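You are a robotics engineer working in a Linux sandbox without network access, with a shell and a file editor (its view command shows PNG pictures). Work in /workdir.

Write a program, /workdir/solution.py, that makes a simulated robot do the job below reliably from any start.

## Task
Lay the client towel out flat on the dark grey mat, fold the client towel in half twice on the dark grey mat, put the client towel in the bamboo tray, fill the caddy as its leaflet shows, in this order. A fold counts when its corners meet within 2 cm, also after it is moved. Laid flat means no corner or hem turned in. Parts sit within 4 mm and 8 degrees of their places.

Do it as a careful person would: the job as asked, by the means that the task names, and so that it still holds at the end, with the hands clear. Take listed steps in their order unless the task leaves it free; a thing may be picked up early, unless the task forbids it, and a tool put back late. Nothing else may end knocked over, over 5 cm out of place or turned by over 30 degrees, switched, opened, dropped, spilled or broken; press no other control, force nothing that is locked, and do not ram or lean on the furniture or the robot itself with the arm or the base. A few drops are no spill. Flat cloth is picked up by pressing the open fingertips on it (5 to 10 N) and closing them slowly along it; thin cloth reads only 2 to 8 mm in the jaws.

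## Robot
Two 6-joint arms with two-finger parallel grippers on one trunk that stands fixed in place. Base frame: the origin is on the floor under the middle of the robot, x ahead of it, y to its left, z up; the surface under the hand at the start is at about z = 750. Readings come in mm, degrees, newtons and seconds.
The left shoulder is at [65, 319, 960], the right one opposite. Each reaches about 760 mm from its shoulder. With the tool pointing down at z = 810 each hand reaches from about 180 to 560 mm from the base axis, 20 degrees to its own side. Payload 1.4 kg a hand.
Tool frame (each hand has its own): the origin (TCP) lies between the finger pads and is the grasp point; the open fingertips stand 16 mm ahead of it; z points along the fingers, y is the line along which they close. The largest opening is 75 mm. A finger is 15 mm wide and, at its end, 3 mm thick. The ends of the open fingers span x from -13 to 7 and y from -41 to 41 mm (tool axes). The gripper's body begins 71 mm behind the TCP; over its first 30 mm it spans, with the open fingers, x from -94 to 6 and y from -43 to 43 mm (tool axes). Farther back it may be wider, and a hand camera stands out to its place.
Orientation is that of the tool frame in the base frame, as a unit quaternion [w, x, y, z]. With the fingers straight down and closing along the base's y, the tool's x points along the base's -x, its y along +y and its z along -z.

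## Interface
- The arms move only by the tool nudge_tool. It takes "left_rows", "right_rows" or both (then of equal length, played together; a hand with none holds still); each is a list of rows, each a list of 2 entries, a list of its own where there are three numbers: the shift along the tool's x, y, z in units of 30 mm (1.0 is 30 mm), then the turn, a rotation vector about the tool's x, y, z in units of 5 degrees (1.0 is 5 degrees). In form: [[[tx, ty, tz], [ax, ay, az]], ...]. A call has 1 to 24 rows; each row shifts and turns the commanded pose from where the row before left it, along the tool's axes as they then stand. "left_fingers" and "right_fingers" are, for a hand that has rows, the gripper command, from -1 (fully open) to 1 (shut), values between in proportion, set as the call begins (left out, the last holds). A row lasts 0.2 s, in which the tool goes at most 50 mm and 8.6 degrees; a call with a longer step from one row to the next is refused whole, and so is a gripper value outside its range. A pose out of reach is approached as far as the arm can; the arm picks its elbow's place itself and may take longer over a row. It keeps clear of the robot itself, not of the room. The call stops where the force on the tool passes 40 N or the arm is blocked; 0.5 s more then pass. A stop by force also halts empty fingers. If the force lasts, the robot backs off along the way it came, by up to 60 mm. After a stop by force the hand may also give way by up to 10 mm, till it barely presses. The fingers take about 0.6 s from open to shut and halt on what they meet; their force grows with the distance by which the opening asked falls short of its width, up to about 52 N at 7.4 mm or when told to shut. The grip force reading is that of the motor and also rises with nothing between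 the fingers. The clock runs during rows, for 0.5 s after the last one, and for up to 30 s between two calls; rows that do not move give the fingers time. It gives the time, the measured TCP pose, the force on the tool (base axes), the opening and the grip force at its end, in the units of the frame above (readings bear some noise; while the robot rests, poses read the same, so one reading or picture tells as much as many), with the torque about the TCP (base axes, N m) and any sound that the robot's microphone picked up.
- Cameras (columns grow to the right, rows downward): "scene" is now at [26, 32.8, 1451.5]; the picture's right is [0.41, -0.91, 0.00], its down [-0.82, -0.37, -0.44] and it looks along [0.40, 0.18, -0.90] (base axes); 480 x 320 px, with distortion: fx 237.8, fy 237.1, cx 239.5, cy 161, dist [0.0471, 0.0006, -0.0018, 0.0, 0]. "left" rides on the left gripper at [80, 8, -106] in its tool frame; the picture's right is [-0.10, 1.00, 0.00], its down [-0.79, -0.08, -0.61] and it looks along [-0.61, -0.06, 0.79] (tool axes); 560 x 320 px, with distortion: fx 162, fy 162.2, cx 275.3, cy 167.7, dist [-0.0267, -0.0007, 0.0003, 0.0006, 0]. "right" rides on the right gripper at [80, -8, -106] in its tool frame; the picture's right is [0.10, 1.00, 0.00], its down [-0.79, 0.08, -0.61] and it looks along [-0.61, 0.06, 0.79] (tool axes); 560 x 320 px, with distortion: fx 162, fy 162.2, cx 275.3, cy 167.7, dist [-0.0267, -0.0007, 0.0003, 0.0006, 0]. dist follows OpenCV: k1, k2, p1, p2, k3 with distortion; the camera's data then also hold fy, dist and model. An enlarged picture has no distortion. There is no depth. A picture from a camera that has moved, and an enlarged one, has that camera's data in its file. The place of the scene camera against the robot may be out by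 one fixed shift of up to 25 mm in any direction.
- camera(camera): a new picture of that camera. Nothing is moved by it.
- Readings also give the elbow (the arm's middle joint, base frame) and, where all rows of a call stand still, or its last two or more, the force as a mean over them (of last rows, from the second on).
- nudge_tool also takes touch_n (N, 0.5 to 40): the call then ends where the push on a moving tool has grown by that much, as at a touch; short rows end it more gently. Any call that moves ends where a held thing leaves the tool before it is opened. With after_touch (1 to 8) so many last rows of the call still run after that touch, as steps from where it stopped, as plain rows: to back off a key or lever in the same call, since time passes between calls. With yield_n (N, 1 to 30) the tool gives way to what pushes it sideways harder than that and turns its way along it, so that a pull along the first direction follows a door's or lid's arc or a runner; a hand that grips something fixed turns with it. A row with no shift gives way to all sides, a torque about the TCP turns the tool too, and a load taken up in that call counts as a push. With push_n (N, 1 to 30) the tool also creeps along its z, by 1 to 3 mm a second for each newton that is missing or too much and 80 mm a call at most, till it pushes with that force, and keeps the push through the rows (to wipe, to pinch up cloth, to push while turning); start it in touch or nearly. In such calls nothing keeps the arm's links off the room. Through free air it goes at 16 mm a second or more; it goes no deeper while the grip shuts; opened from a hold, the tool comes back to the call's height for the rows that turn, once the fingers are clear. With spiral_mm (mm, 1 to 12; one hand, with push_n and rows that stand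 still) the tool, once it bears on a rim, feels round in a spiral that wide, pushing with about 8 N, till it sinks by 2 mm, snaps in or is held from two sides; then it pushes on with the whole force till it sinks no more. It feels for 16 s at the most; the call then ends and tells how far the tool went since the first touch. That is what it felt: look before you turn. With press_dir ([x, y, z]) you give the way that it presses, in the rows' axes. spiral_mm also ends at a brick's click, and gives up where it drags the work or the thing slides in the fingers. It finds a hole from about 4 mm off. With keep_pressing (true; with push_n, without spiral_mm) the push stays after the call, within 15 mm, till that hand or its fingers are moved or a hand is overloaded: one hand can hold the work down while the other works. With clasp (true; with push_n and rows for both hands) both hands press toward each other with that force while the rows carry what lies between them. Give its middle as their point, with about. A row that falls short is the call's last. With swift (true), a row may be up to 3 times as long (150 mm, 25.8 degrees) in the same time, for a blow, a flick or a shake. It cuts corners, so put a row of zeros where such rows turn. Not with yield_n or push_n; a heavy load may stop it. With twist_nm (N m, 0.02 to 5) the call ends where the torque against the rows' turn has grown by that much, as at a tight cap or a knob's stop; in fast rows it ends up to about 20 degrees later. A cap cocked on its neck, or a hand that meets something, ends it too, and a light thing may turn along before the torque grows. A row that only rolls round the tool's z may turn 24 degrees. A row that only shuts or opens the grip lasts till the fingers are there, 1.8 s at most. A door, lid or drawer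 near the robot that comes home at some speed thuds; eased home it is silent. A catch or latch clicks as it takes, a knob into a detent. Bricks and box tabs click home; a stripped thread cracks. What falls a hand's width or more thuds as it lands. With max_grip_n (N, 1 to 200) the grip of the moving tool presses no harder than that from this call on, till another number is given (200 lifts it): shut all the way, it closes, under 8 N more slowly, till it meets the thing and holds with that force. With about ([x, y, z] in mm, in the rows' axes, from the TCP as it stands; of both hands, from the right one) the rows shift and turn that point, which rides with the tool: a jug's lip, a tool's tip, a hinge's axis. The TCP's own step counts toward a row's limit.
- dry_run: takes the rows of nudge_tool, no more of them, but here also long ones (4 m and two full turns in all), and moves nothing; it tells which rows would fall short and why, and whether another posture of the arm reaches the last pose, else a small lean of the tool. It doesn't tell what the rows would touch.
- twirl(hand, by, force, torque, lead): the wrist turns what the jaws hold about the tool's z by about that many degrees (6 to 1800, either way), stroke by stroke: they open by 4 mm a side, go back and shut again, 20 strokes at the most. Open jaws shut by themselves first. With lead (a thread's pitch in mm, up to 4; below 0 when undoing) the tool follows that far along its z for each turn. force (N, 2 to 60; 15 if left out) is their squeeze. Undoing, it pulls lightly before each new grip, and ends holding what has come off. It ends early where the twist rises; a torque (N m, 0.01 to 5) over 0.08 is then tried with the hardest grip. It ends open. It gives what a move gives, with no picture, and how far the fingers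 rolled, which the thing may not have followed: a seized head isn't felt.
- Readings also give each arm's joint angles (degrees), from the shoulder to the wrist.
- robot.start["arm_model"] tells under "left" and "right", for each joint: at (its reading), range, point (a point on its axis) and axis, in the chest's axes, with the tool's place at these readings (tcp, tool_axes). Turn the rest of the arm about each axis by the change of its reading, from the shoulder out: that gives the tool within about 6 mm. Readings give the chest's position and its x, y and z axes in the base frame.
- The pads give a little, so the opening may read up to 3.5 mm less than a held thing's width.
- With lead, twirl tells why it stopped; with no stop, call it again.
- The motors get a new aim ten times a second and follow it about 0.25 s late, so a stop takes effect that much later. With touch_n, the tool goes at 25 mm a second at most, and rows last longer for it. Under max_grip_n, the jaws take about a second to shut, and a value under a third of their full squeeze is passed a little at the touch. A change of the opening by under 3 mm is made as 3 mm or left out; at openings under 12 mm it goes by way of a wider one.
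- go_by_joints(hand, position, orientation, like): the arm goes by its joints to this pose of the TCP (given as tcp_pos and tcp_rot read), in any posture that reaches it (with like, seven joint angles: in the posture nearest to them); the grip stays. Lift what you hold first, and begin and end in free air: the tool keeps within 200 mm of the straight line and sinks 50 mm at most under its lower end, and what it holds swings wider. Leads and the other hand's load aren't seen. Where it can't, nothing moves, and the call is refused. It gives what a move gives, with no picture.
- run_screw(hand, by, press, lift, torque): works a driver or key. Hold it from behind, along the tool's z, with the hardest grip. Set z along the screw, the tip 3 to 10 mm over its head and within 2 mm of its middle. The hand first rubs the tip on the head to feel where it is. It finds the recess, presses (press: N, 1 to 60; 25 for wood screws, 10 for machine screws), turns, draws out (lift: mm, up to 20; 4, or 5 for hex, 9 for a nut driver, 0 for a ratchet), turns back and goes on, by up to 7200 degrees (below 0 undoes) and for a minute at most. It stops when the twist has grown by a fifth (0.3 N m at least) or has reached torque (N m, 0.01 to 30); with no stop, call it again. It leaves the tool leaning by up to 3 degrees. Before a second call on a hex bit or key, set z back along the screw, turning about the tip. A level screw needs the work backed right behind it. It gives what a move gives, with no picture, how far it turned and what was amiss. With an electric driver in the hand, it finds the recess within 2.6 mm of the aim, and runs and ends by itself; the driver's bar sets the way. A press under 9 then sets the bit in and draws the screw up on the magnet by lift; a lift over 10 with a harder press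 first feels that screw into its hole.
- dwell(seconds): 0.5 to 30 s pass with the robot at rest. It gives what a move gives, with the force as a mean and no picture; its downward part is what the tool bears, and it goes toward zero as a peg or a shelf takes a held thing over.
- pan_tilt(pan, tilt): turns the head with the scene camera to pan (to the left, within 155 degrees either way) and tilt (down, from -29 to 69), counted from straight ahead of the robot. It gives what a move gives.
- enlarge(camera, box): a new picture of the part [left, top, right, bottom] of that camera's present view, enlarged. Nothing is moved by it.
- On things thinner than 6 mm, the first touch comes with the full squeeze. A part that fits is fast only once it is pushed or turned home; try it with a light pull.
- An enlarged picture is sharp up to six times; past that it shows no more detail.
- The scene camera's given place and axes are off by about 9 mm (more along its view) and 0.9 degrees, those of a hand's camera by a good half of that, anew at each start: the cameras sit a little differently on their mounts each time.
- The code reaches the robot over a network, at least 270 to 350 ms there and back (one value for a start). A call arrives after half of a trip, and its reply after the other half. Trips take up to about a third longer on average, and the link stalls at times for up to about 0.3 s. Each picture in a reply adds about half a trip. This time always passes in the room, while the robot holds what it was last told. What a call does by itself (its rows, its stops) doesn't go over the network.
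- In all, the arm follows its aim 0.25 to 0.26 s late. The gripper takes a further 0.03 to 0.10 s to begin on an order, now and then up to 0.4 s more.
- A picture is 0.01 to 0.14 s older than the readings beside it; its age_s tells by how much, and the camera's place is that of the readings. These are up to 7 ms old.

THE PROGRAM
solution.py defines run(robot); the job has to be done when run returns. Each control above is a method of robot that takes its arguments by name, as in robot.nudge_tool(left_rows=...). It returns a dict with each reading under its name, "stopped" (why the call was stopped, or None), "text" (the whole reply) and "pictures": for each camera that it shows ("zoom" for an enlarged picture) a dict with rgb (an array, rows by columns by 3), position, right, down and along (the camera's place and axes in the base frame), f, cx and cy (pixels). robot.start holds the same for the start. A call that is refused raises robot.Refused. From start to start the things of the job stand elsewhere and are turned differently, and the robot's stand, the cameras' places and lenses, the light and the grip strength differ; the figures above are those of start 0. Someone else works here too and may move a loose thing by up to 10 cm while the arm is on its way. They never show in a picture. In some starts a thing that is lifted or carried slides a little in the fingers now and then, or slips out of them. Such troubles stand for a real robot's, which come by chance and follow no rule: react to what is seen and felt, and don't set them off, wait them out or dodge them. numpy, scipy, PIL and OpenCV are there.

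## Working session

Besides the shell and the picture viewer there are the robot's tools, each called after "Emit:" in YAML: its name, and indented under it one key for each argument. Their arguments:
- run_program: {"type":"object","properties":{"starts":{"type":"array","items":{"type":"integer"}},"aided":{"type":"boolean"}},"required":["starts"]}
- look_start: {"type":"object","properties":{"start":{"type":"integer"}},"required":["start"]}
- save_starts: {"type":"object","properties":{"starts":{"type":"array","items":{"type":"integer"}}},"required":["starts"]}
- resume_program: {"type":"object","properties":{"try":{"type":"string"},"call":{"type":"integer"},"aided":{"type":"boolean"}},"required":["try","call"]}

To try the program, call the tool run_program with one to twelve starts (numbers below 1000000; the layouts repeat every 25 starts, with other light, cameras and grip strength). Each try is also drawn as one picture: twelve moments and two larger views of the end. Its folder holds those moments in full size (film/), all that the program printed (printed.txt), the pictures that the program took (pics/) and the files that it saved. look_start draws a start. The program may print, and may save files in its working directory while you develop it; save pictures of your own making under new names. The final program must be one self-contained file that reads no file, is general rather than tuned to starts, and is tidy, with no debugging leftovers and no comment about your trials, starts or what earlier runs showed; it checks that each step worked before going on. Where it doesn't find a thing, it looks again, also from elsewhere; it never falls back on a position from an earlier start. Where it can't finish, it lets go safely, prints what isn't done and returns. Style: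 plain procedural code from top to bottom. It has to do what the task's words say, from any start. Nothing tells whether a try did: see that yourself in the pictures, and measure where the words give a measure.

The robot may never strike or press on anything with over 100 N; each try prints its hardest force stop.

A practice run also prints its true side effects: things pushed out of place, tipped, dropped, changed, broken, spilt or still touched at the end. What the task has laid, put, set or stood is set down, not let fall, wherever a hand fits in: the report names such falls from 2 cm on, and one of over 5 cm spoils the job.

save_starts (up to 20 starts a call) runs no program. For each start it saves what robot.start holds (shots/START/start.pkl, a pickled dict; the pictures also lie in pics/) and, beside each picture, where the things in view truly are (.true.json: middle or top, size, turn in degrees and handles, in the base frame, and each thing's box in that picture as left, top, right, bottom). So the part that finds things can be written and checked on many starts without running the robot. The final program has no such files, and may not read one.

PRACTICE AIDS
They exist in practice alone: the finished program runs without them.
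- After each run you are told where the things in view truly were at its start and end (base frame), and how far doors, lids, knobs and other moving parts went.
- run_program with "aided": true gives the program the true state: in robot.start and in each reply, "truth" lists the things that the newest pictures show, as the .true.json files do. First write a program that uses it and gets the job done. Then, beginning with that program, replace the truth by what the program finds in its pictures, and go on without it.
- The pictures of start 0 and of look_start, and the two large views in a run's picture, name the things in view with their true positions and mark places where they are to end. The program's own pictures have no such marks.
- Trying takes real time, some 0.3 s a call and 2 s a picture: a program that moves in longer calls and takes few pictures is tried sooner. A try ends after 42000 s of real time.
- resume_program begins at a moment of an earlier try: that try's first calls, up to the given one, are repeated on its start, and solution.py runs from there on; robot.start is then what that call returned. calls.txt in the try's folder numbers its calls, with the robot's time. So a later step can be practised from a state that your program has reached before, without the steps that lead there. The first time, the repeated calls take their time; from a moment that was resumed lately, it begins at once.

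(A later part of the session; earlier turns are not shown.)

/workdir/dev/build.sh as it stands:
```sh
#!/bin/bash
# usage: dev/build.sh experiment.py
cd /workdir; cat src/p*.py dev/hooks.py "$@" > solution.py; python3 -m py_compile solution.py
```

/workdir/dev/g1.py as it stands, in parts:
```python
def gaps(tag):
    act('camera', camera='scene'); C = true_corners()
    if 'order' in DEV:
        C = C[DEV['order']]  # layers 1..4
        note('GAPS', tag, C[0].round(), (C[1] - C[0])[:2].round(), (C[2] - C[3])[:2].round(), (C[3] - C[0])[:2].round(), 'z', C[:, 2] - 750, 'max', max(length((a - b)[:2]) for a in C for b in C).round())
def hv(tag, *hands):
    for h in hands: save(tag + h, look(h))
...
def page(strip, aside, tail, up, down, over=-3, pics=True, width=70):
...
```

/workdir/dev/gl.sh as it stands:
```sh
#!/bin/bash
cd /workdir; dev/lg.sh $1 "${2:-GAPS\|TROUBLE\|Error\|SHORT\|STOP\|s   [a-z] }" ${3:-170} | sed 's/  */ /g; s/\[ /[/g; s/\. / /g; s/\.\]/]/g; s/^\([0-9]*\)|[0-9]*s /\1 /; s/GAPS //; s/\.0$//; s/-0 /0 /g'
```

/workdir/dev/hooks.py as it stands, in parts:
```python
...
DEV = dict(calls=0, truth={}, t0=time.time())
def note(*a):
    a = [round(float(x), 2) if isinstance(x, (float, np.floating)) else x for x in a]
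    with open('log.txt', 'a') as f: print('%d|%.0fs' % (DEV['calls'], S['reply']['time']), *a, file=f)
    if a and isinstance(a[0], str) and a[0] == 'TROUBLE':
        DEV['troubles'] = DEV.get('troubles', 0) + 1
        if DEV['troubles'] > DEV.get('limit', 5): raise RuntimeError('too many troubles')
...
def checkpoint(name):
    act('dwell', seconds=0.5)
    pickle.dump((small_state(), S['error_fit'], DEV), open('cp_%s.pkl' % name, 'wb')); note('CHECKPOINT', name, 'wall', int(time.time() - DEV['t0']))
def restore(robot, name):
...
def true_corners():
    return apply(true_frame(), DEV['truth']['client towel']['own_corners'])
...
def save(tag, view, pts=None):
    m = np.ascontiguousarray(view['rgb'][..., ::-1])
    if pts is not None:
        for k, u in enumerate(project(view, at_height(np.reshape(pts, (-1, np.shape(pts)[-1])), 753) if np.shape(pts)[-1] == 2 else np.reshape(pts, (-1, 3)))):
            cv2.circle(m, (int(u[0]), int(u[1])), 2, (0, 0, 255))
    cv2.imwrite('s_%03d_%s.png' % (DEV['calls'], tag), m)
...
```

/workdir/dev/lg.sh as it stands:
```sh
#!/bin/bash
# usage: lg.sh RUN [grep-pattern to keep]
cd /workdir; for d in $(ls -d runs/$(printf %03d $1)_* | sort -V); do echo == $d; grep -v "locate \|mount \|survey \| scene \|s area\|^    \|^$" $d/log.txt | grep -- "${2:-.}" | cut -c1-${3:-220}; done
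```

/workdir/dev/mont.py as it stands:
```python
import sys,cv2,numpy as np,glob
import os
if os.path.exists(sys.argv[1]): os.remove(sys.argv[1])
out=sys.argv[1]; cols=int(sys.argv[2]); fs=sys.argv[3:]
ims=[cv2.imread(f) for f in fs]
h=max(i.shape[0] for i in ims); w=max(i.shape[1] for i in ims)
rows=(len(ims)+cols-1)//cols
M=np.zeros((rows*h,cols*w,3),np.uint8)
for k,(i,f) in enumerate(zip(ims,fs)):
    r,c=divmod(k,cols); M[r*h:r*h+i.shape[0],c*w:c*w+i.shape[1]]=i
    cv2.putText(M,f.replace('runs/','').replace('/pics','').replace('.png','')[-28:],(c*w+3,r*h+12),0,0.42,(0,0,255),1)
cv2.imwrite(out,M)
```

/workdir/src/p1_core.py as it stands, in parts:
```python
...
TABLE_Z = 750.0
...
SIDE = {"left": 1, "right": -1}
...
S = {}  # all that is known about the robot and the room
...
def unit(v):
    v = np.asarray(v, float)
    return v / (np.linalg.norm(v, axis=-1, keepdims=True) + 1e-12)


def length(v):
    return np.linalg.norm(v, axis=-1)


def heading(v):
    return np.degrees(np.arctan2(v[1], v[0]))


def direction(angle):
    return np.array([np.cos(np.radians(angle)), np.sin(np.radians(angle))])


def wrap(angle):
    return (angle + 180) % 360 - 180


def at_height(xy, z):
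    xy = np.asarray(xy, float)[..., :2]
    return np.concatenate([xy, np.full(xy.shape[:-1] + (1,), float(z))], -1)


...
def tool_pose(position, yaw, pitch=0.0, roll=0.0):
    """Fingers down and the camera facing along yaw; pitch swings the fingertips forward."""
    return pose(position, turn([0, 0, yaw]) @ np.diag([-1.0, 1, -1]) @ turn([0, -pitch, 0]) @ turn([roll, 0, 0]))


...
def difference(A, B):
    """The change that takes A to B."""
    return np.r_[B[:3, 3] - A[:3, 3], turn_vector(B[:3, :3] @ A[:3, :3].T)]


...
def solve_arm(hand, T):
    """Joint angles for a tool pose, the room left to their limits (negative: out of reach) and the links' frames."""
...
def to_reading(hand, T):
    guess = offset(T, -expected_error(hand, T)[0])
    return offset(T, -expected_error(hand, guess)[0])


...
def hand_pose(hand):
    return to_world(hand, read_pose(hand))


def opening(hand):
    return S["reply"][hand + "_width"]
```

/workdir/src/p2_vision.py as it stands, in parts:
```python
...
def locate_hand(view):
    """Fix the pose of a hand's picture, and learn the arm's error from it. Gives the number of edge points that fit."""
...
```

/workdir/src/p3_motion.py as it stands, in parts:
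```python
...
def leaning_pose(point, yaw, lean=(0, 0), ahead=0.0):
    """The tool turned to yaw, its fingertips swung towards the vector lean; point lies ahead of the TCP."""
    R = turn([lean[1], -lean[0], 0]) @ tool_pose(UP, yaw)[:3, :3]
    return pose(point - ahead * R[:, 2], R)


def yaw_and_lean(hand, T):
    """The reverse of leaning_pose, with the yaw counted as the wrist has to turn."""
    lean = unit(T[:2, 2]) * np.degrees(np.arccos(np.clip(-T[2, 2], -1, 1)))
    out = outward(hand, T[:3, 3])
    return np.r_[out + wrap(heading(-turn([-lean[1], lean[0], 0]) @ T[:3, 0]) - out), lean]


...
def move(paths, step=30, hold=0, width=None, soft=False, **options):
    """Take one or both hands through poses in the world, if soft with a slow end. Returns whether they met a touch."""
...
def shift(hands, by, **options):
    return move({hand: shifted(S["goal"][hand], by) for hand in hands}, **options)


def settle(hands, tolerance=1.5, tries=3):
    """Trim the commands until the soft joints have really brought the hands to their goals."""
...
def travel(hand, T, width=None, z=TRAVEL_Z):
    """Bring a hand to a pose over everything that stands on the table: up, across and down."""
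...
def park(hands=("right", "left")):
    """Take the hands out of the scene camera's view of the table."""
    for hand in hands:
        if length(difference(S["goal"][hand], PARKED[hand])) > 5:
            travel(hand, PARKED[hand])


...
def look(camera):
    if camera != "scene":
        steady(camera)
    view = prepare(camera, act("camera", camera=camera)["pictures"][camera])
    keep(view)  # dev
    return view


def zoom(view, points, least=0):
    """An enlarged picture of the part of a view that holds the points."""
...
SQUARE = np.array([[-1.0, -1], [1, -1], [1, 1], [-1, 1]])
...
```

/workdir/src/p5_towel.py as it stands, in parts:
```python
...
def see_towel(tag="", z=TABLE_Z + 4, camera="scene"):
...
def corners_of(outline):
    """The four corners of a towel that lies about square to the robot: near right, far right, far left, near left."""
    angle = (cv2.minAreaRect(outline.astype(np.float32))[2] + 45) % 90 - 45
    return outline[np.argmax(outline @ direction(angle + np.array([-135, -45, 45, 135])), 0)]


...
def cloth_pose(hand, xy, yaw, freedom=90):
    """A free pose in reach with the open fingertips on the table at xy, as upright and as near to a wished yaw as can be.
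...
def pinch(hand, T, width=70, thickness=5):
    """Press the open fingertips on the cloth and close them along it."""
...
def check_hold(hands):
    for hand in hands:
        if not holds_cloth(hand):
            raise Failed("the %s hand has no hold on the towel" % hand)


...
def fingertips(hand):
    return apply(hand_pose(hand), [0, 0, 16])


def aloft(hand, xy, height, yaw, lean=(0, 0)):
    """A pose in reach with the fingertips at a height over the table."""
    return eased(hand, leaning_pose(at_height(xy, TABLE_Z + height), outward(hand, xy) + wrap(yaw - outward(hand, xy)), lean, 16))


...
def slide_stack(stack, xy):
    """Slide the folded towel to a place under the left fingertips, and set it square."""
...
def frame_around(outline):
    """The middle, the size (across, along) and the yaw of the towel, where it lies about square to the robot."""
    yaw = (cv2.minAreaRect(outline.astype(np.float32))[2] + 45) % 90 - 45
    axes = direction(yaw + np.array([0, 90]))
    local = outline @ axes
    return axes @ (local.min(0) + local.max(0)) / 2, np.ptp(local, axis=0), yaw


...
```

```bash
cd /workdir && cat runs/043_start0/log.txt | cut -c1-220; cat dev/m.sh; cd runs/043_start0; ../../dev/m.sh 3 1 $PWD/s_291_fold1.png $PWD/s_303_ppleft.png $PWD/s_308_d195left.png $PWD/s_311_d135left.png $PWD/s_314_d95left.png $PWD/s_317_d80left.png $PWD/s_322_opleft.png $PWD/s_328_fold2.png $PWD/s_338_slid.png
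```

```text
251|585s restored /workdir/runs/042_start0/cp_flat1.pkl 0.3
253|585s TOWEL state [[245, 45, 754], [246, 438, 754], [544, 436, 754], [530, 41, 753]] open 0.99 top 762.0 sides [393. 298. 395. 285.]
253|585s SEEN 1.05 [([243, 46], 98), ([531, 42], 94), ([545, 438], 97), ([246, 440], 98)]
253|585s plan right 1.13 [88.9  0.   0. ] [90.  0. 10.]
257|594s locate right [20.5  6.7 -4.3 -0.3  1.6  4.7] [ 1.2  1.4  1.7  0.1  0.  -0.1] [90] 1
264|609s pinch right [388.   66.2 766. ] [88.9  0.   0. ] [1.3 0.5 8.7] [1.5 0.5 3.7] shut [-0.1 -2.   3.7] w 4.3
264|609s plan left 1.13 [-91.1   0.    0. ] [-90.   0.   0.]
267|619s locate left [18.4  6.  -1.5 -2.5  1.1  0.2] [-0.  -0.1  0.5 -0.   0.1  0.1] [63] 0
274|634s pinch left [394.8 416.6 766. ] [-91.1   0.    0. ] [-1.5 -0.4  5.4] [-2.3 -0.4  4.3] shut [1.2 2.6 4. ] w 3.9
276|639s TOWEL sheet [[238, -65, 773], [228, 328, 769], [252, 332, 770], [249, -62, 775]] open 0.11 top 917.0 sides [393.  24. 394.  11.]
277|639s F [1.8, -0.7, 1.3] [1.7, 2.8, -0.6] 3.9 3.9 [-0.1 -0.3  3.3] [-0.7  1.2 -4.3]
291|670s TOWEL fold1 [[325, 41, 755], [313, 426, 759], [324, 430, 753], [346, 39, 753]] open 0.51 top 771.0 sides [385.  12. 392.  21.]
291|670s SEEN 0.54 [([322, 41], 97), ([474, 48], 97), ([463, 445], 85), ([314, 428], 102)]
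292|670s GAPS fold1 [324. 430. 753.] [-11.  -4.] [-21.   2.] [  22. -391.] z [3. 9. 5. 3.] max 392.0
293|674s CHECKPOINT strip2 wall 339
296|681s locate left [17.9 15.2  0.  -0.4  3.   0.2] [ 0.7 -0.2 -0.2 -0.1  0.  -0.1] [98] 0
301|693s pinch left [380.4  82.6 766. ] [2.4 0.  0. ] [-1.3 -0.8  7.6] [-0.8  0.1  6.5] shut [-2.7 -0.2  6.4] w 9.0
302|693s GAPS f2pinched [322. 406. 753.] [-9. -5.] [-10. -12.] [  27. -353.] z [ 3. 10.  6.  3.] max 365.0
306|698s TOWEL mid [[330, 153, 857], [312, 399, 760], [321, 404, 753], [352, 167, 834]] open 0.32 top 890.0 sides [247.  10. 239.  26.]
306|698s SEEN 0.33 [([354, 120], 85), ([434, 162], 98), ([499, 190], 6), ([470, 227], 110), ([468, 426], 72), ([314, 403], 99)]
306|698s ENDS [382.2  39.6] [374.3 409.9] 2.07 8.6
309|700s GAPS d195 [321. 404. 753.] [-9. -5.] [-22. -14.] [  37. -218.] z [  3.  10. 108.  85.] max 232.0
312|703s GAPS d135 [321. 404. 753.] [-9. -5.] [-22. -14.] [  33. -158.] z [ 3. 10. 89. 65.] max 172.0
315|706s GAPS d95 [321. 404. 753.] [-9. -5.] [-24. -12.] [  33. -121.] z [ 3. 10. 51. 29.] max 133.0
318|710s GAPS d80 [321. 404. 753.] [-9. -5.] [-31.   1.] [  34. -116.] z [ 3. 10. 29. 25.] max 121.0
328|725s TOWEL fold2 [[328, 415, 762], [313, 399, 759], [322, 404, 753], [346, 400, 771]] open 0.27 top 792.0 sides [22. 10. 24. 23.]
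328|725s SEEN 0.28 [([322, 213], 100), ([466, 221], 104), ([484, 410], 83), ([328, 416], 127)]
329|725s GAPS fold2 [322. 404. 753.] [-9. -5.] [-18.  15.] [24. -4.] z [ 3.  9. 12. 21.] max 33.0
338|750s TOWEL slid [[328, 188, 762], [313, 172, 759], [322, 177, 753], [345, 172, 771]] open 0.27 top 790.0 sides [22. 10. 24. 23.]
338|750s SEEN 0.28 [([322, -15], 104), ([465, -5], 106), ([483, 170], 94), ([328, 189], 126)]
339|750s GAPS slid [322. 177. 753.] [-9. -5.] [-17.  16.] [23. -5.] z [ 3.  9. 12. 21.] max 32.0
340|754s CHECKPOINT stack2 wall 626
#!/bin/bash
# usage: m.sh cols scale files...
cd /workdir; c=$1; s=$2; shift; shift; python3 dev/mont.py my/a.png $c "$@" && python3 -c "
import cv2; m=cv2.imread('my/a.png'); cv2.imwrite('my/a.png',cv2.resize(m,None,fx=$s,fy=$s,interpolation=cv2.INTER_AREA))"
```

View /workdir/my/a.png

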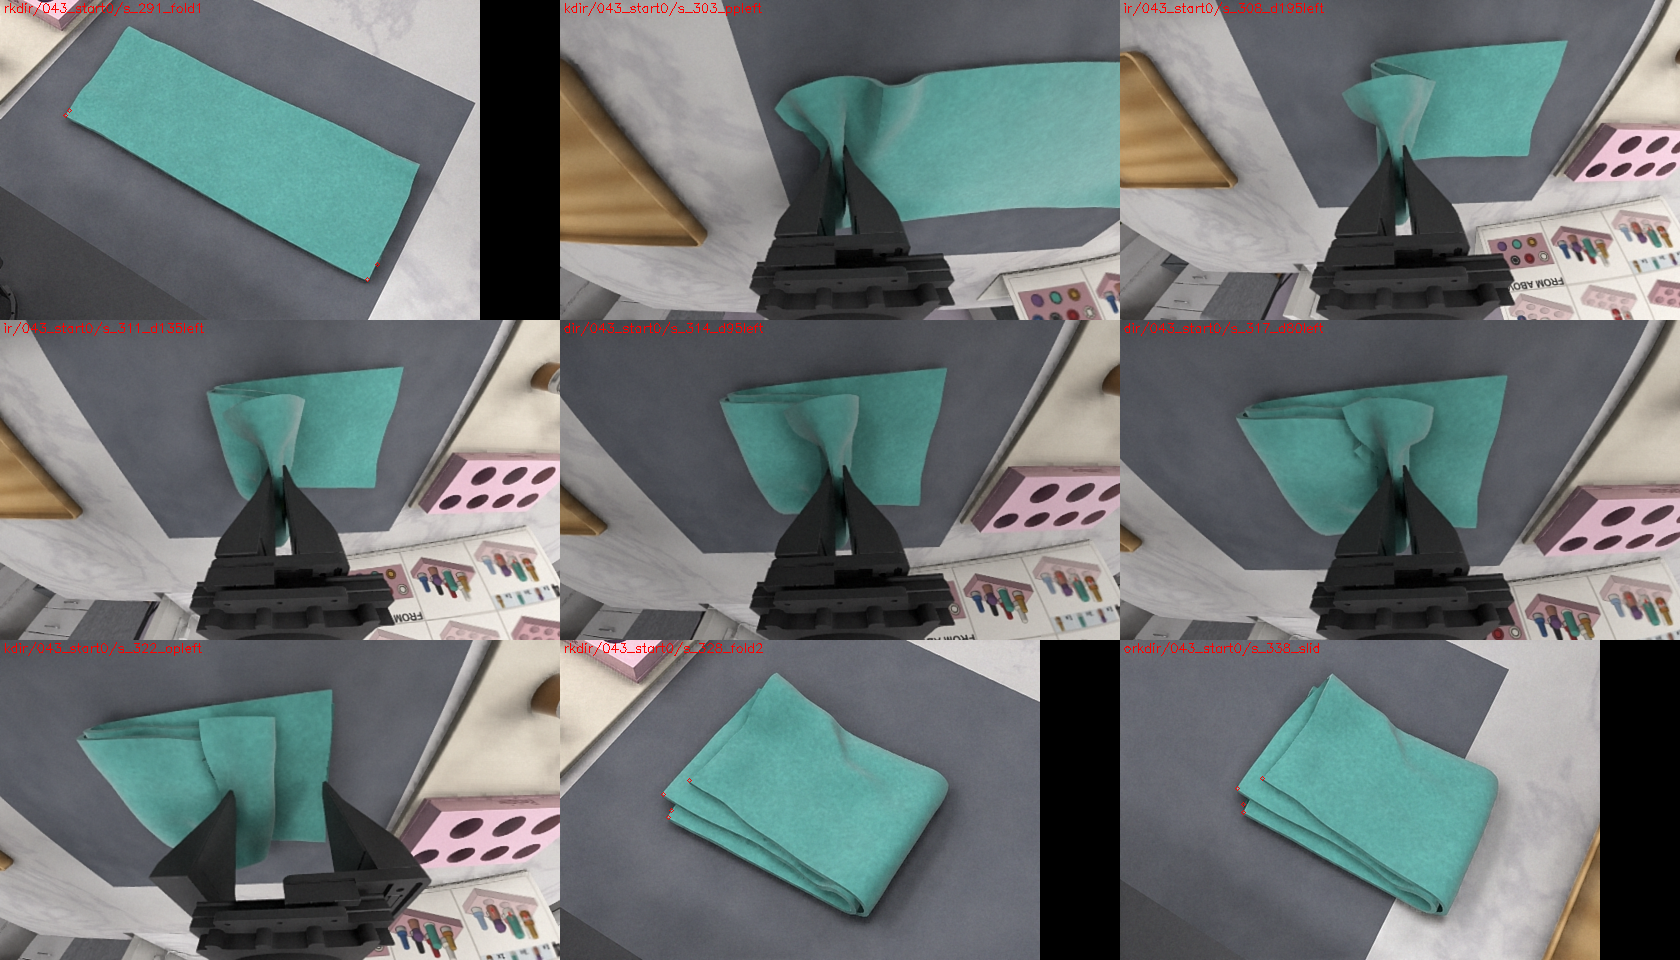

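```bash
cd /workdir && grep -n "def " dev/f1.py dev/p5_old.txt | cut -c1-150; sed -n '/def load_tray/,/^def shake/p' dev/p5_old.txt | head -30
cat > dev/g2.py <<'E'
def side_pose(xy, z, way, lean, width):
    """lower fingertip (inner face) at xy,z ; fingers point along way"""
    yaw = heading(way) - 90
    e = at_height(way * np.cos(np.radians(lean)), np.sin(np.radians(lean)))
    return leaning_pose(at_height(xy, TABLE_Z + z) + e * width / 2, wrap(2 * yaw) / 2, lean * way, 16)
def sz(tag, y, half=130):
    save(tag, zoom(look('scene'), [at_height([390, y] + half * SQUARE, z) for z in (750, 800)]))
def spine_grip(hand, t, sign, lean, w, depth):
    middle, size, yaw = frame_around(t['outline']); way = -sign * direction(yaw + 90); nose = middle - way * size[1] / 2
    note('NOSE', nose, way, size, [solve_arm(hand, to_reading(hand, side_pose(nose - d * way, 2, way, lean, w)))[1] for d in (0, 150, 300)])
    travel(hand, side_pose(nose - 25 * way, 60, way, lean, w), width=w); locate_hand(look(hand))
    move({hand: side_pose(nose - 15 * way, 14, way, lean, w)}, soft=True); settle([hand], 2)
    move({hand: side_pose(nose - 15 * way, -12, way, lean, w)}, step=4, touch_n=6)
    z = 2 + difference(side_pose(nose - 15 * way, 2, way, lean, w), hand_pose(hand))[2]; note('touch z', z)
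    move({hand: [side_pose(nose + d * way, z, way, lean, w) for d in (-15, depth)]}, step=5, hold=1); sz('under', nose[1] + 60 * way[1]); gaps('under')
    for ww in np.linspace(w, 8, 4)[1:]:
        move({hand: side_pose(nose + depth * way, z + 1, way, lean, ww)}, width=ww)
    shift([hand], 0, hold=3, width=0, max_grip_n=200); note('w', opening(hand)); sz('shut', nose[1] + 60 * way[1]); hv('shut', hand); gaps('shut')
    return nose + depth * way, way
E
cat > dev/r.py <<'E'
def run(robot):
    restore(robot, 'stack2')
    try:
        t = see_towel('state', 767); gaps('start'); h = 'right'
        p, way = spine_grip(h, t, -1, 55, 55, 18)
        end = S['tray'][:2] - [0, 100 - 18]; Y = np.array([0, 1.])
        move({h: side_pose(p - 15 * way, 50, way, 55, 8)}, step=8); sz('up', p[1] + 50); gaps('up'); note('w', opening(h))
        for far in (170, 90, 30):
            move({h: side_pose(end + far * Y, 45, Y, 55, 8)}, step=12); sz('far%d' % far, end[1] + far + 70); gaps('far%d' % far)
        move({h: side_pose(end, 10, Y, 45, 8)}, step=8, soft=True); sz('down', end[1] + 70); gaps('down')
        move({h: side_pose(end, 10, Y, 45, 50)}, width=50, hold=1); move({h: [side_pose(end - 22 * Y, z, Y, 35, 50) for z in (14, 60)]}, step=8)
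        travel('right', tool_pose(at_height(S['tray'], 950), 0)); t = see_towel('tray', 766, 'right'); gaps('tray')
    except Exception:
        note(traceback.format_exc()[-600:])
E
dev/build.sh dev/g1.py dev/g2.py dev/r.py
```

```text
dev/f1.py:2:def gaps(tag):
dev/f1.py:5:def ordered():
dev/f1.py:8:def wipe(lasts, way):
dev/f1.py:12:def hv(tag, *hands):
dev/f1.py:14:def fold1(width=60, x_end=300):
dev/f1.py:23:def sv(tag, xy, r=130):
dev/f1.py:25:def book(t, width=75, tail=6, lean=50, side=55, lean0=0):
dev/f1.py:35:def fold2(t, width=70):
dev/f1.py:41:def roll(t, prof, width=75):
dev/f1.py:49:def hang2(t, width=75, dx=0, n=4):
dev/f1.py:59:def ends_of(t, side):
dev/f1.py:64:def lowtip(xy, z, yaw, way, lean, width):
dev/f1.py:67:def spatula(t, lean=55, width=36, deep=30, side=60, lean1=10):
dev/f1.py:83:def hz(tag, h, least=190):
dev/f1.py:85:def edge_grip(h, a, way, lean, width, deep, lift, more, tag=''):
dev/f1.py:96:def grips(t, trials, side=45):
dev/f1.py:105:def page(t, width=70, tail=5, side=55, lean=0, z=30):
dev/f1.py:115:def rub(at, by, f=2):
dev/p5_old.txt:8:def towel_outline(view, z):
dev/p5_old.txt:23:def find_tips(outline):
dev/p5_old.txt:31:def see_towel(tag="", z=TABLE_Z + 4):
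dev/p5_old.txt:41:def hem_share(view, a, b):
dev/p5_old.txt:54:def free_hems(towel):
dev/p5_old.txt:65:def corners_of(outline):
dev/p5_old.txt:71:def lies_flat(towel):
dev/p5_old.txt:81:def cloth_pose(hand, xy, yaw, freedom=90):
dev/p5_old.txt:96:def plan_pinch(hand, start, yaw, end, rotation):
dev/p5_old.txt:110:def pinch(hand, T, width=70, thickness=5):
dev/p5_old.txt:126:def holds_cloth(hand):
dev/p5_old.txt:130:def check_hold(hands):
dev/p5_old.txt:136:def inside(tip):
dev/p5_old.txt:140:def take_hem(tips, ends, side):
dev/p5_old.txt:156:def fingertips(hand):
dev/p5_old.txt:160:def aloft(hand, xy, height, yaw, lean=(0, 0)):
dev/p5_old.txt:165:def let_go(hands, width):
dev/p5_old.txt:170:def smooth_down(lasts):
dev/p5_old.txt:177:def lay_out(lasts, depth, run_in):
dev/p5_old.txt:202:def work_edge():
dev/p5_old.txt:207:def spread_by_diagonal(towel):
dev/p5_old.txt:229:def spread_by_hem(right, left):
dev/p5_old.txt:238:def put_towel_down():
dev/p5_old.txt:251:def spread_towel():
dev/p5_old.txt:275:def slide_tray(place):
dev/p5_old.txt:277:    def grip(at, z, inward=0):
dev/p5_old.txt:300:def make_room():
dev/p5_old.txt:306:def frame_around(outline):
dev/p5_old.txt:314:def slide_stack(towel, xy):
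dev/p5_old.txt:324:def load_tray(towel):
def load_tray(towel):
    """Pinch the folded towel next to its last fold, draw it over the tray's rim and set it down there."""
    middle, size, yaw = frame_around(towel["outline"])
    pinch("right", plan_pinch("right", middle + (58 - size[1] / 2) * direction(yaw + 90), yaw, None, 0)[0], 75, 30)
    hv("c1", "right"); gaps("pinched")  # dev
    start, end = fingertips("right")[:2], S["tray"][:2] - [0, size[1] / 2 - 75]
    move({"right": [aloft("right", xy, height, 0) for xy, height in ((start - [0, 50], 58), (end + [0, 25], 58), (end, 22))]}, step=12, soft=True)
    hv("c2", "right"); gaps("carried"); note("w", opening("right"))  # dev
    let_go(["right"], 75)
```

Emit:
resume_program:
  try: "043_start0"
  call: 340
  aided: true

```text
start 0: the program ran to its end; ended at 810 s after 48 calls; force stops 0; side effects: towel tray was pushed out of place; picture: runs/044_start0/film.png
truly, at the start (base frame, mm): client towel middle [377.0, 177.0, 774.0], its own corners [[275.0, 150.0, 753.0], [400.0, 201.0, 753.0], [509.0, 234.0, 753.0], [272.0, 138.0, 753.0]], 22% lying open; dark grey mat top [380.0, 250.0, 750.0], turned -90.0 degrees; bamboo tray top [395.0, -98.0, 754.0], turned -110.0 degrees; manicure caddy middle [445.0, 593.0, 770.0], turned -92.0 degrees; base coat bottle middle [262.0, 658.0, 797.0], turned 111.0 degrees; cherry polish bottle middle [396.0, 388.0, 789.0], turned 161.0 degrees; top coat bottle middle [210.0, 575.0, 797.0], turned -2.0 degrees; nail prep bottle middle [337.0, 662.0, 797.0], turned -92.0 degrees; small oil bottle middle [247.0, 441.0, 764.0], turned 179.0 degrees; hand cream tube middle [203.0, 621.0, 800.0], turned 87.0 degrees; nail dusting brush middle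 [205.0, 758.0, 765.0], turned -3.0 degrees; bamboo tray middle [395.0, -98.0, 760.0], turned -110.0 degrees; caddy board middle [345.0, 596.0, 754.0], turned -92.0 degrees
truly, at the end (base frame, mm): client towel middle [381.0, -235.0, 766.0], its own corners [[326.0, -128.0, 768.0], [306.0, -138.0, 764.0], [313.0, -133.0, 757.0], [337.0, -149.0, 775.0]], 27% lying open; dark grey mat top [380.0, 250.0, 750.0], turned -90.0 degrees; bamboo tray top [375.0, -244.0, 754.0], turned -2.0 degrees; manicure caddy middle [445.0, 593.0, 770.0], turned -92.0 degrees; base coat bottle middle [262.0, 658.0, 797.0], turned 111.0 degrees; cherry polish bottle middle [301.0, 751.0, 789.0], turned -158.0 degrees; top coat bottle middle [210.0, 575.0, 797.0], turned -2.0 degrees; nail prep bottle middle [337.0, 662.0, 797.0], turned -92.0 degrees; small oil bottle middle [300.0, 560.0, 797.0], turned 2.0 degrees; hand cream tube middle [203.0, 621.0, 800.0], turned 87.0 degrees; nail dusting brush middle [205.0, 758.0, 765.0], turned -3.0 degrees; bamboo tray middle [375.0, -244.0, 760.0], turned -2.0 degrees; caddy board middle [345.0, 596.0, 754.0], turned -92.0 degrees
```

```bash
cd /workdir && dev/gl.sh 044 'GAPS\|TROUBLE\|Error\|SHORT\|STOP\|NOSE\|touch\| w '; cd runs/044_start0; ../../dev/m.sh 3 1 $PWD/s_*_{under,shut,shutright,up,far170,far90,far30,down,tray}.png
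```

```text
== runs/036_start14
181 GRIP 0 55 36 30 0 0 slid [0.3 40.2 3.1 0.4 0 0.7] w 6.8
186 lifted w 6.0 [40.9 -8.2 7.9 28.9 -10.4 -10.1]
199 GRIP 1 64 50 35 0 0 slid [0.8 46.2 2.9 1.5 -0.1 1 ] w 6
204 lifted w 6.0 [37.2 -10.3 14.8 27.2 -8.5 -8.2]
216 GRIP 2 64 40 25 12 15 slid [0.1 36.4 3.3 1.7 -0.2 1 ] w 6.8
221 lifted w 6.0 [29.1 -3.4 -1 25 1.5 -11 ]
232 GRIP 3 55 60 35 0 0 slid [-2.5 49.9 5.6 3 0.8 1.8] w 7.5
235 lifted w 7.2 [31.1 -3.7 -13.5 26.9 6.3 -22.5]
249 GRIP 4 40 40 25 0 0 slid [-0.8 37.8 3.4 1 -0.5 1.1] w 8.5
254 lifted w 8.2 [34 -2.9 -3 26.9 3 -23 ]
267 GRIP 5 40 40 25 15 10 slid [-0.5 35.4 3.4 0.7 0.1 1.1] w 10
272 lifted w 10.0 [34.6 -3.6 -4.4 33.5 2.4 -11.4]
284 GRIP 6 25 40 15 0 0 slid [-1 21.2 2.6 -1.9 -0.2 0.4] w 7.5
289 lifted w 7.5 [38.2 -8.6 6.3 35.1 -2.6 -14.7]
302 GRIP 7 25 40 20 15 10 slid [-1.9 31 6.2 0.1 0.4 0.7] w 4.5
305 lifted w 4.5 [35.5 -2.8 -0.6 61.6 -60.3 -67.6]
318 GRIP 8 12 45 3 0 0 slid [-2.1 12.2 2.9 -0.3 0.5 1 ] w 8.2
321 lifted w 7.8 [47.2 8.2 -7.2 37.8 -27 -6.2]
333 GRIP 9 64 20 35 0 0 slid [-1 46.3 3.1 2.1 0.1 1.2] w 8
336 lifted w 7.8 [47.3 10.5 -7.7 42.8 -22.6 0.3]
```

View /workdir/my/a.png

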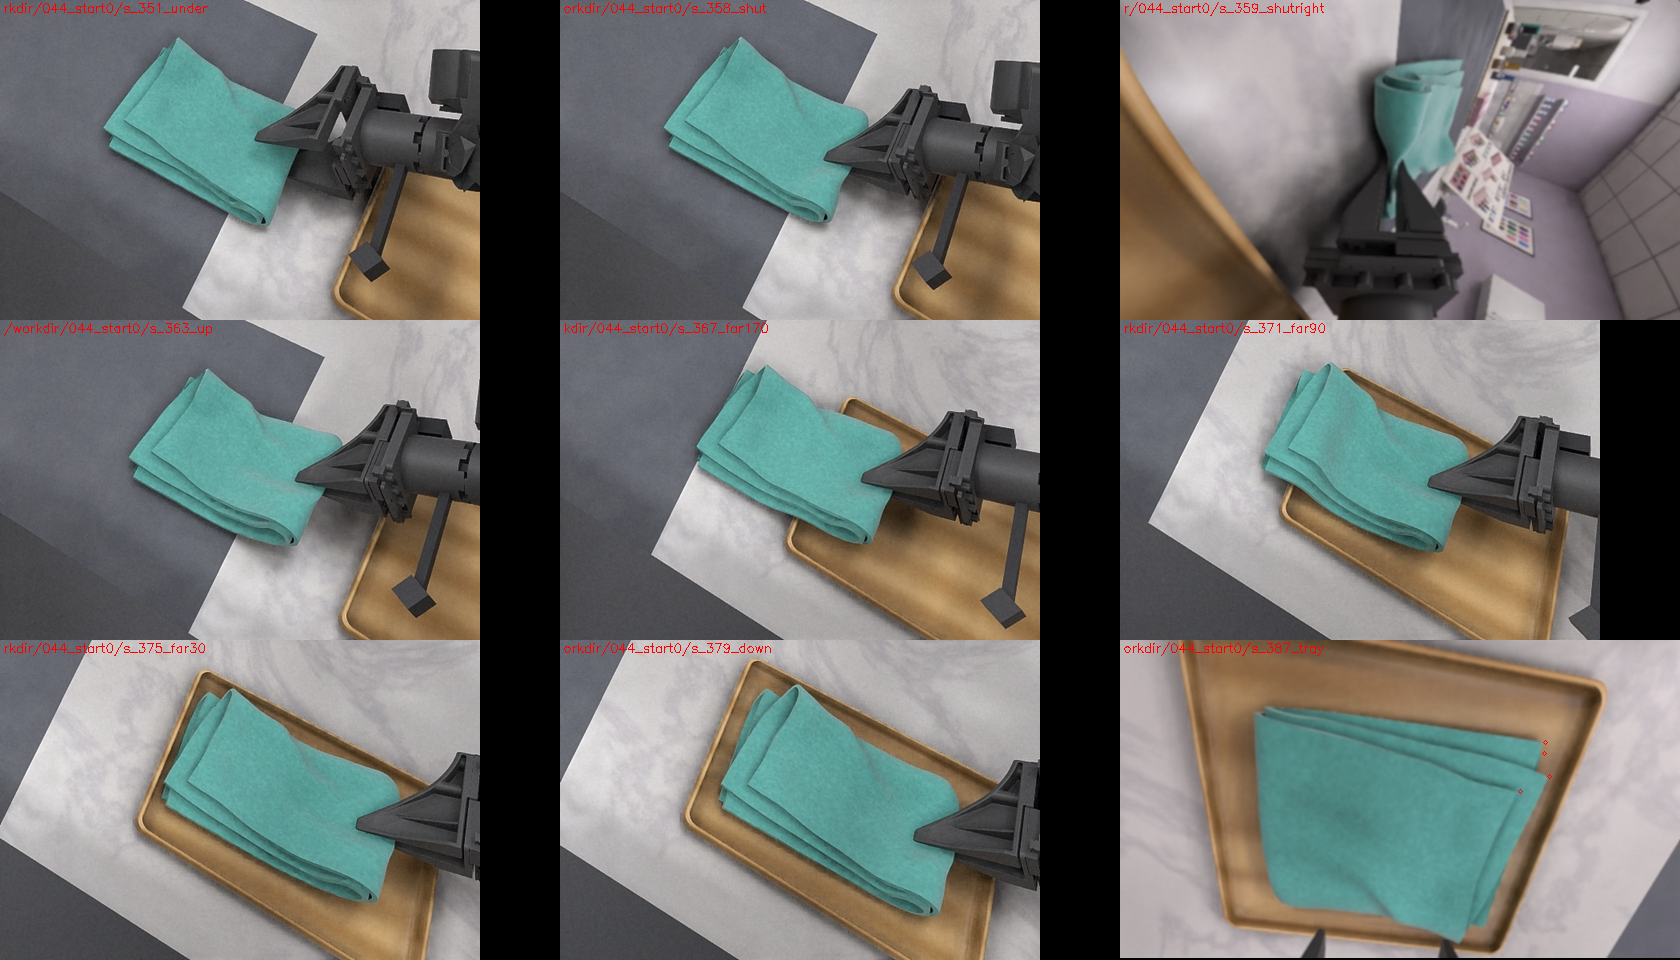

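```bash
cd /workdir && cat dev/lg.sh; dev/gl.sh 44 'GAPS\|TROUBLE\|Error\|SHORT\|STOP\|NOSE\|touch\| w '; sed -n '14,22p;25,58p' dev/f1.py | cut -c1-260
```

```text
#!/bin/bash
# usage: lg.sh RUN [grep-pattern to keep]
cd /workdir; for d in $(ls -d runs/$(printf %03d $1)_* | sort -V); do echo == $d; grep -v "locate \|mount \|survey \| scene \|s area\|^    \|^$" $d/log.txt | grep -- "${2:-.}" | cut -c1-${3:-220}; done
== runs/044_start0
343 start [322 177 753] [-9 -5] [-17 16] [23 -5] z [3 9 12 21] max 32
343 NOSE [394.3 -16 ] [0 1] [172.6 205 ] [39.991101915679856, 34.688932036738656, 24.959214682706822]
348 touch z 4.57
352 under [322 177 753] [-9 -4] [-17 16] [23 -5] z [3 9 12 21] max 32
356 w 9
360 shut [322 177 753] [-9 -4] [-17 17] [23 -6] z [3 9 12 21] max 32
364 up [326 155 753] [-9 -4] [-16 18] [24 -8] z [3 10 13 21] max 33
364 w 9
368 far170 [333 26 753] [-10 -5] [-15 21] [24 -14] z [3 10 14 21] max 35
372 far90 [334 -63 753] [-9 -2] [-12 19] [22 -13] z [3 21 23 39] max 33
376 far30 [336 -113 757] [-7 -5] [-11 19] [24 -14] z [7 14 18 25] max 32
380 down [332 -124 757] [-7 -4] [-11 22] [24 -16] z [7 14 18 25] max 33
388 tray [332 -124 757] [-7 -5] [-11 21] [24 -16] z [7 14 18 25] max 33
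def fold1(width=60, x_end=300):
    nr, fr, fl, nl = ordered()
    a, b = fr + 145 * unit(nr - fr), fl + 145 * unit(nl - fl); along = unit(b - a)
    P = dict(right=a + 22 * along, left=b - 22 * along); span = length(P['left'] - P['right'])
    E = dict(right=np.array([x_end, P['right'][1]]), left=np.array([x_end, P['right'][1] + span]))
    for h in P: pinch(h, plan_pinch(h, P[h], heading(along), None, 0)[0], width)
    lasts = {h: cloth_pose(h, E[h], yaw_and_lean(h, S['goal'][h])[0] + 90 - heading(along))[1] for h in P}
    lay_out(lasts, 130, np.array([215., 0])); tw('laid')
    let_go(list(lasts), 50); park(); t = see_towel('fold1'); gaps('fold1'); return t
def book(t, width=75, tail=6, lean=50, side=55, lean0=0):
    nr, fr, fl, nl = corners_of(t['outline']); way = unit(fr + nr - fl - nl); yaw = heading(way) + 90
    O = t['outline']; O = O[abs((O - fl) @ direction(yaw) + side) < 8]; a, b = O[np.argmin(O @ way)], O[np.argmax(O @ way)]; a, b = (p - direction(yaw) * ((p - fl) @ direction(yaw) + side) for p in (a, b)); L = length(b - a); note('ends', a, b)
    pinch('left', leaning_pose(at_height(a + (tail + width / 2) * way, TABLE_Z), yaw, lean0 * way, 16), width); hv('p2', 'left'); tw('pinched')
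    path = [aloft('left', a + s * way, h, yaw, -l * way) for s, h, l in ((75, 40, 0), (120, 90, 0), (L / 2, 110, 15), (L - 140, 90, 35), (L - 100, 55, lean), (L - tail - width, 30, lean))]
    move(dict(left=path[:3]), step=14); sv('mid', (a + b) / 2, 150); hv('m2', 'left'); note('w', opening('left'))
    move(dict(left=path[3:]), step=14, soft=True); settle(['left'], 2); hv('l2', 'left'); tw('laid')
    shift(['left'], 0, hold=2, width=35)
    move(dict(left=shifted(path[-1], at_height(70 * way, 40))), step=8); hv('r2', 'left'); tw('out')
    park(); t = see_towel('fold2'); gaps('fold2'); return t
def fold2(t, width=70):
    nr, fr, fl, nl = corners_of(t['outline']); m = (nr + fr + fl + nl) / 4
    pinch('left', plan_pinch('left', m, heading(fl + nl - nr - fr) - 90, None, 0)[0], width)
    lasts = dict(left=cloth_pose('left', m - [0, 130], 0)[1])
    lay_out(lasts, 195, np.array([0, 260.])); hv('l2', 'left'); tw('laid')
    wipe(lasts, np.array([0., 1])); park(); t = see_towel('fold2'); gaps('fold2'); return t
def roll(t, prof, width=75):
    nr, fr, fl, nl = corners_of(t['outline']); m = (nr + fr + fl + nl) / 4; way = unit(fr + nr - fl - nl); yaw = heading(way) + 90
    m = m + way * (((fr + fl) / 2 - m) @ way)
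    pinch('left', plan_pinch('left', m, yaw, None, 0)[0], width); tw('pinched')
    path = [aloft('left', m + s * way, h, yaw) for s, h in prof]
    move(dict(left=path[:2]), step=14); hv('m2', 'left'); tw('mid'); note('w', opening('left'))
    move(dict(left=path[2:]), step=14, soft=True); hv('l2', 'left'); tw('laid')
    let_go(['left'], 65); park(); t = see_towel('fold2'); gaps('fold2'); return t
def hang2(t, width=75, dx=0, n=4):
    nr, fr, fl, nl = corners_of(t['outline']); m = (nr + fr + fl + nl) / 4; way = unit(fr + nr - fl - nl); yaw = heading(way) + 90
    m = m + way * ((true_corners()[:, :2].mean(0) - m) @ way) + dx * direction(yaw)
    pinch('left', plan_pinch('left', m, yaw, None, 0)[0], width); tw('pinched')
    for k in range(n):
        path = [aloft('left', m + s * way, h, yaw) for s, h in ((0 if k == 0 else 110, 100), (0, 215), (-110, 200), (-100, 180), (20, 145), (110, 60), (150, 30), (180, 22))]
        move(dict(left=path[:3]), step=14, hold=4); hv('m2', 'left'); tw('mid'); note('w', opening('left'))
        if k == 0: sv('hang', m - 110 * way, 180)
        move(dict(left=path[3:]), step=(14, 14, 30, 8)[k], soft=True); hv('l2', 'left'); gaps('laid')
    let_go(['left'], 65); park(); t = see_towel('fold2'); gaps('fold2'); return t
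```

```bash
cd /workdir && dev/gl.sh 39 'GAPS fold' | paste -s | sed 's/== /\n/g; s/z \[[^]]*\]//g' | cut -c1-330; dev/m.sh 4 0.8 $(ls runs/039_*/s_*_fold2.png | sort -V)
```

```text
runs/039_start0	247 fold1 [318 49 753] [-12 -3] [-7 -8] [-1 389]  max 392	274 fold2 [313 69 753] [-11 -3] [-3 -14] [-4 6]  max 14	
runs/039_start1	260 fold1 [276 17 753] [6 5] [-5 4] [-7 384]  max 388	285 fold2 [275 37 753] [5 3] [-7 -20] [13 9]  max 21	
runs/039_start2	620 fold1 [288 49 753] [-19 1] [-8 -5] [-24 387]  max 388	645 fold2 [289 48 753] [-18 1] [-10 -20] [-3 15]  max 22	
runs/039_start3	699 fold1 [296 91 753] [-12 0] [-7 -1] [-4 390]  max 390	723 fold2 [290 115 753] [-12 0] [-2 -14] [-7 8]  max 14	
runs/039_start4	449 fold1 [314 64 753] [-14 -1] [-11 -2] [-15 381]  max 382	475 fold2 [320 72 753] [-15 -1] [0 -117] [-5 112]  max 117	
runs/039_start5	
runs/039_start6	264 fold1 [335 38 753] [-15 3] [-8 1] [-8 391]  max 392	289 fold2 [328 59 753] [-14 3] [-5 -23] [-6 13]  max 24	
runs/039_start7	
runs/039_start9	
runs/039_start10	461 fold1 [318 37 753] [-16 2] [-14 3] [-8 390]  max 394	486 fold2 [315 57 753] [-16 2] [-13 -26] [10 22]  max 33	
runs/039_start11	
runs/039_start14	743 fold1 [306 70 753] [-11 -1] [-7 -2] [-7 389]  max 390	768 fold2 [301 89 753] [-11 -0] [0 -14] [-8 8]  max 14
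```

View /workdir/my/a.png

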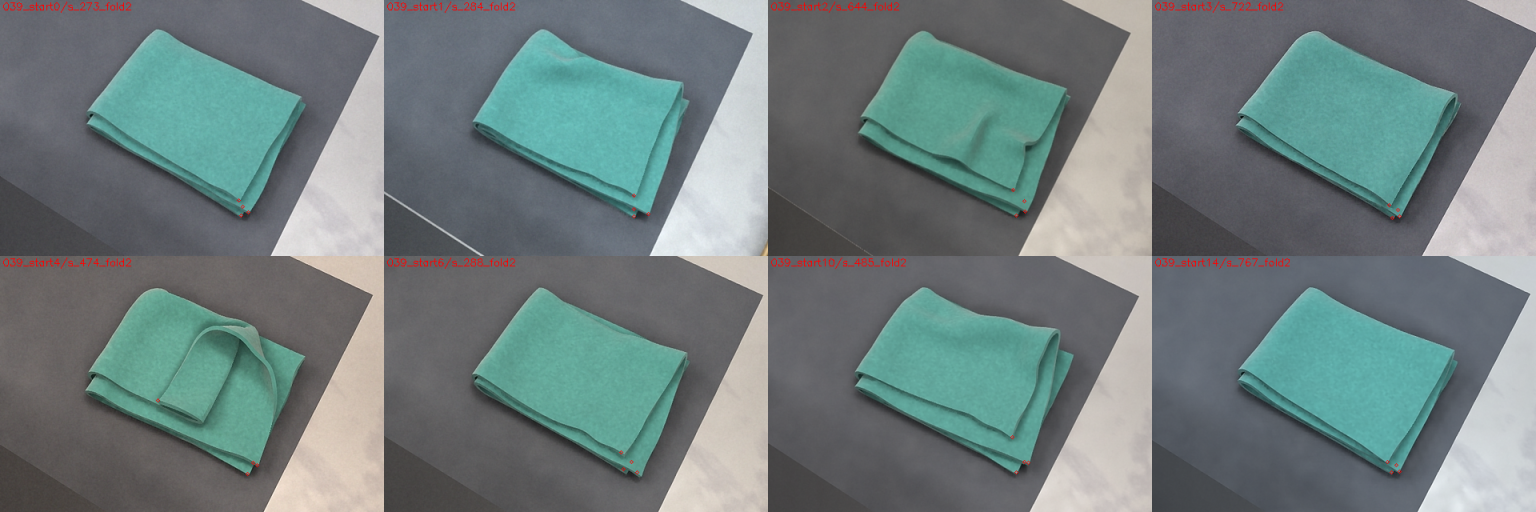

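```bash
cd /workdir && for r in runs/02[6-9]_* runs/03[0-8]_*; do n=$(grep -c "GAPS fold2\|TOWEL fold2" $r/log.txt); if [ $n -gt 0 ]; then echo "$r: $(sed -n '/^def run/,$p' $r/solution.py | grep -o '\(book\|page\|roll\|hang2\|fold2\|spatula\)([^)]*)' | paste -s | cut -c1-150)"; grep "TOWEL fold[12]" $r/log.txt | sed 's/.*TOWEL//; s/open.*//; s/, /,/g' ; fi; done
```

```text
runs/029_start14: fold2(t)
 fold1 [[421,76,753],[384,469,766],[379,460,753],[380,69,753]] 
 fold2 [[444,237,753],[394,261,767],[415,266,757],[403,289,758]] 
runs/030_start14: book(t)
 fold1 [[443,79,758],[419,462,758],[442,457,753],[437,69,753]] 
 fold2 [[447,90,759],[420,80,795],[415,307,783],[441,81,753]] 
runs/031_start14: roll(t, ((20, 40)
 fold1 [[440,69,758],[439,454,756],[430,465,753],[435,74,753]] 
 fold2 [[430,-146,757],[452,36,757],[445,52,753],[427,-139,753]] 
runs/032_start14: hang2(t)
 fold1 [[441,70,758],[441,455,757],[433,464,753],[435,74,753]] 
 fold2 [[456,229,753],[442,257,759],[412,284,753],[436,250,757]] 
runs/033_start14: book(see_towel('in')
 fold2 [[444,92,758],[445,171,784],[450,183,777],[440,97,753]] 
runs/034_start14: book(see_towel('in')
 fold2 [[445,74,758],[440,70,764],[435,91,773],[439,75,753]] 
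runs/035_start14: spatula(see_towel('in')
 fold2 [[433,447,766],[441,460,757],[434,469,753],[433,430,773]] 
runs/037_start14: page(see_towel('in')
 fold2 [[437,473,765],[442,459,757],[435,469,754],[442,451,781]] 
```

```bash
cd /workdir && cat >> dev/g2.py <<'E'
def page1(towel, width=60, tail=5, s=9, over=0, inset=24, low=18):
    c = corners_of(towel['outline']); along = unit(c[2] - c[1]); way = direction(heading(along) + 90); hands = ['right', 'left']
    tips = dict(right=c[1], left=c[2]); A = {}; rel = {}
    for h in hands:
        T = cloth_pose(h, tips[h] - SIDE[h] * inset * along + (tail + width / 2) * way, heading(-SIDE[h] * along), 0)[1]
        pinch(h, T, width); A[h] = yaw_and_lean(h, T); rel[h] = (fingertips(h)[:2] - tips[h]) @ np.c_[way, along]
    note('rel', rel); gaps('f1pinched'); P = {h: fingertips(h)[:2] for h in hands}
    move({h: [aloft(h, P[h] + far * way, z, A[h][0], A[h][1:]) for far, z in ((15, 30), (55, 62), (90, 68))] for h in hands}, step=14)
    check_hold(hands); E = {}
    for h in hands:
        o = see_towel('mid' + h, TABLE_Z + 4, h)['outline']; E[h] = o[np.argmax(o @ [-1, SIDE[h]])]
    along = unit(E['left'] - E['right']); way = direction(heading(along) + 90); note('ENDS', E)
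    span = length(P['left'] - P['right']); middle = (E['left'] + E['right']) / 2 + along * (s + (rel['left'][1] + rel['right'][1]) / 2)
    L = {h: middle + SIDE[h] * span / 2 * along + (over - rel[h][0] - width / 2) * way for h in hands}
    move({h: [aloft(h, L[h] - short * way, z, A[h][0], A[h][1:]) for short, z in ((40, 58), (12, 35), (0, low))] for h in hands}, step=12, soft=True)
    settle(hands, 2); hv('laid', *hands); gaps('f1laid')
    shift(hands, at_height(25 * way, 0), step=9, width=60, hold=2); hv('op', *hands)
    shift(hands, at_height(35 * way, 6), step=8)
    park(); t = see_towel('fold1', 757); gaps('fold1'); return t
E
cat > dev/r.py <<'E'
def run(robot):
    restore(robot, 'flat1')
    try:
        t = see_towel('state'); C = true_corners()[:, :2]
        nr, fr, fl, nl = np.argmax(C @ direction(np.array([-135, -45, 45, 135])), 0); DEV['order'] = [nl, fl, fr, nr]
        t = page1(t); checkpoint('strip3')
        t = page(t, 66, 10, ((45, 40), (85, 100), (150, 122)), ((195, 122), (135, 100), (95, 62), (80, 30)), pics=False)
        slide_stack(t, (S['tray'][0], S['tray'][1] + 420)); park(); see_towel('slid', 762); gaps('slid'); checkpoint('stack3')
    except Exception:
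        note(traceback.format_exc()[-600:])
E
dev/build.sh dev/g1.py dev/g2.py dev/r.py
```

```text
(no output)
```

Emit:
resume_program:
  try: "042_start0"
  call: 251
  aided: true

```text
start 0: the program ran to its end; ended at 752 s after 89 calls; force stops 0; side effects: towel tray was pushed out of place; picture: runs/045_start0/film.png
truly, at the start (base frame, mm): client towel middle [377.0, 177.0, 774.0], its own corners [[275.0, 150.0, 753.0], [400.0, 201.0, 753.0], [509.0, 234.0, 753.0], [272.0, 138.0, 753.0]], 22% lying open; dark grey mat top [380.0, 250.0, 750.0], turned -90.0 degrees; bamboo tray top [395.0, -98.0, 754.0], turned -110.0 degrees; manicure caddy middle [445.0, 593.0, 770.0], turned -92.0 degrees; base coat bottle middle [262.0, 658.0, 797.0], turned 111.0 degrees; cherry polish bottle middle [396.0, 388.0, 789.0], turned 161.0 degrees; top coat bottle middle [210.0, 575.0, 797.0], turned -2.0 degrees; nail prep bottle middle [337.0, 662.0, 797.0], turned -92.0 degrees; small oil bottle middle [247.0, 441.0, 764.0], turned 179.0 degrees; hand cream tube middle [203.0, 621.0, 800.0], turned 87.0 degrees; nail dusting brush middle [205.0, 758.0, 765.0], turned -3.0 degrees; bamboo tray middle [395.0, -98.0, 760.0], turned -110.0 degrees; caddy board middle [345.0, 596.0, 754.0], turned -92.0 degrees
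truly, at the end (base frame, mm): client towel middle [394.0, 181.0, 763.0], its own corners [[244.0, 157.0, 753.0], [329.0, 303.0, 754.0], [413.0, 306.0, 764.0], [419.0, 294.0, 772.0]], 36% lying open; dark grey mat top [380.0, 250.0, 750.0], turned -90.0 degrees; bamboo tray top [375.0, -243.0, 754.0], turned -2.0 degrees; manicure caddy middle [445.0, 593.0, 770.0], turned -92.0 degrees; base coat bottle middle [262.0, 658.0, 797.0], turned 111.0 degrees; cherry polish bottle middle [301.0, 751.0, 789.0], turned -158.0 degrees; top coat bottle middle [210.0, 575.0, 797.0], turned -2.0 degrees; nail prep bottle middle [337.0, 662.0, 797.0], turned -92.0 degrees; small oil bottle middle [300.0, 560.0, 797.0], turned 2.0 degrees; hand cream tube middle [203.0, 621.0, 800.0], turned 87.0 degrees; nail dusting brush middle [205.0, 758.0, 765.0], turned -3.0 degrees; bamboo tray middle [375.0, -243.0, 760.0], turned -2.0 degrees; caddy board middle [345.0, 596.0, 754.0], turned -92.0 degrees
```

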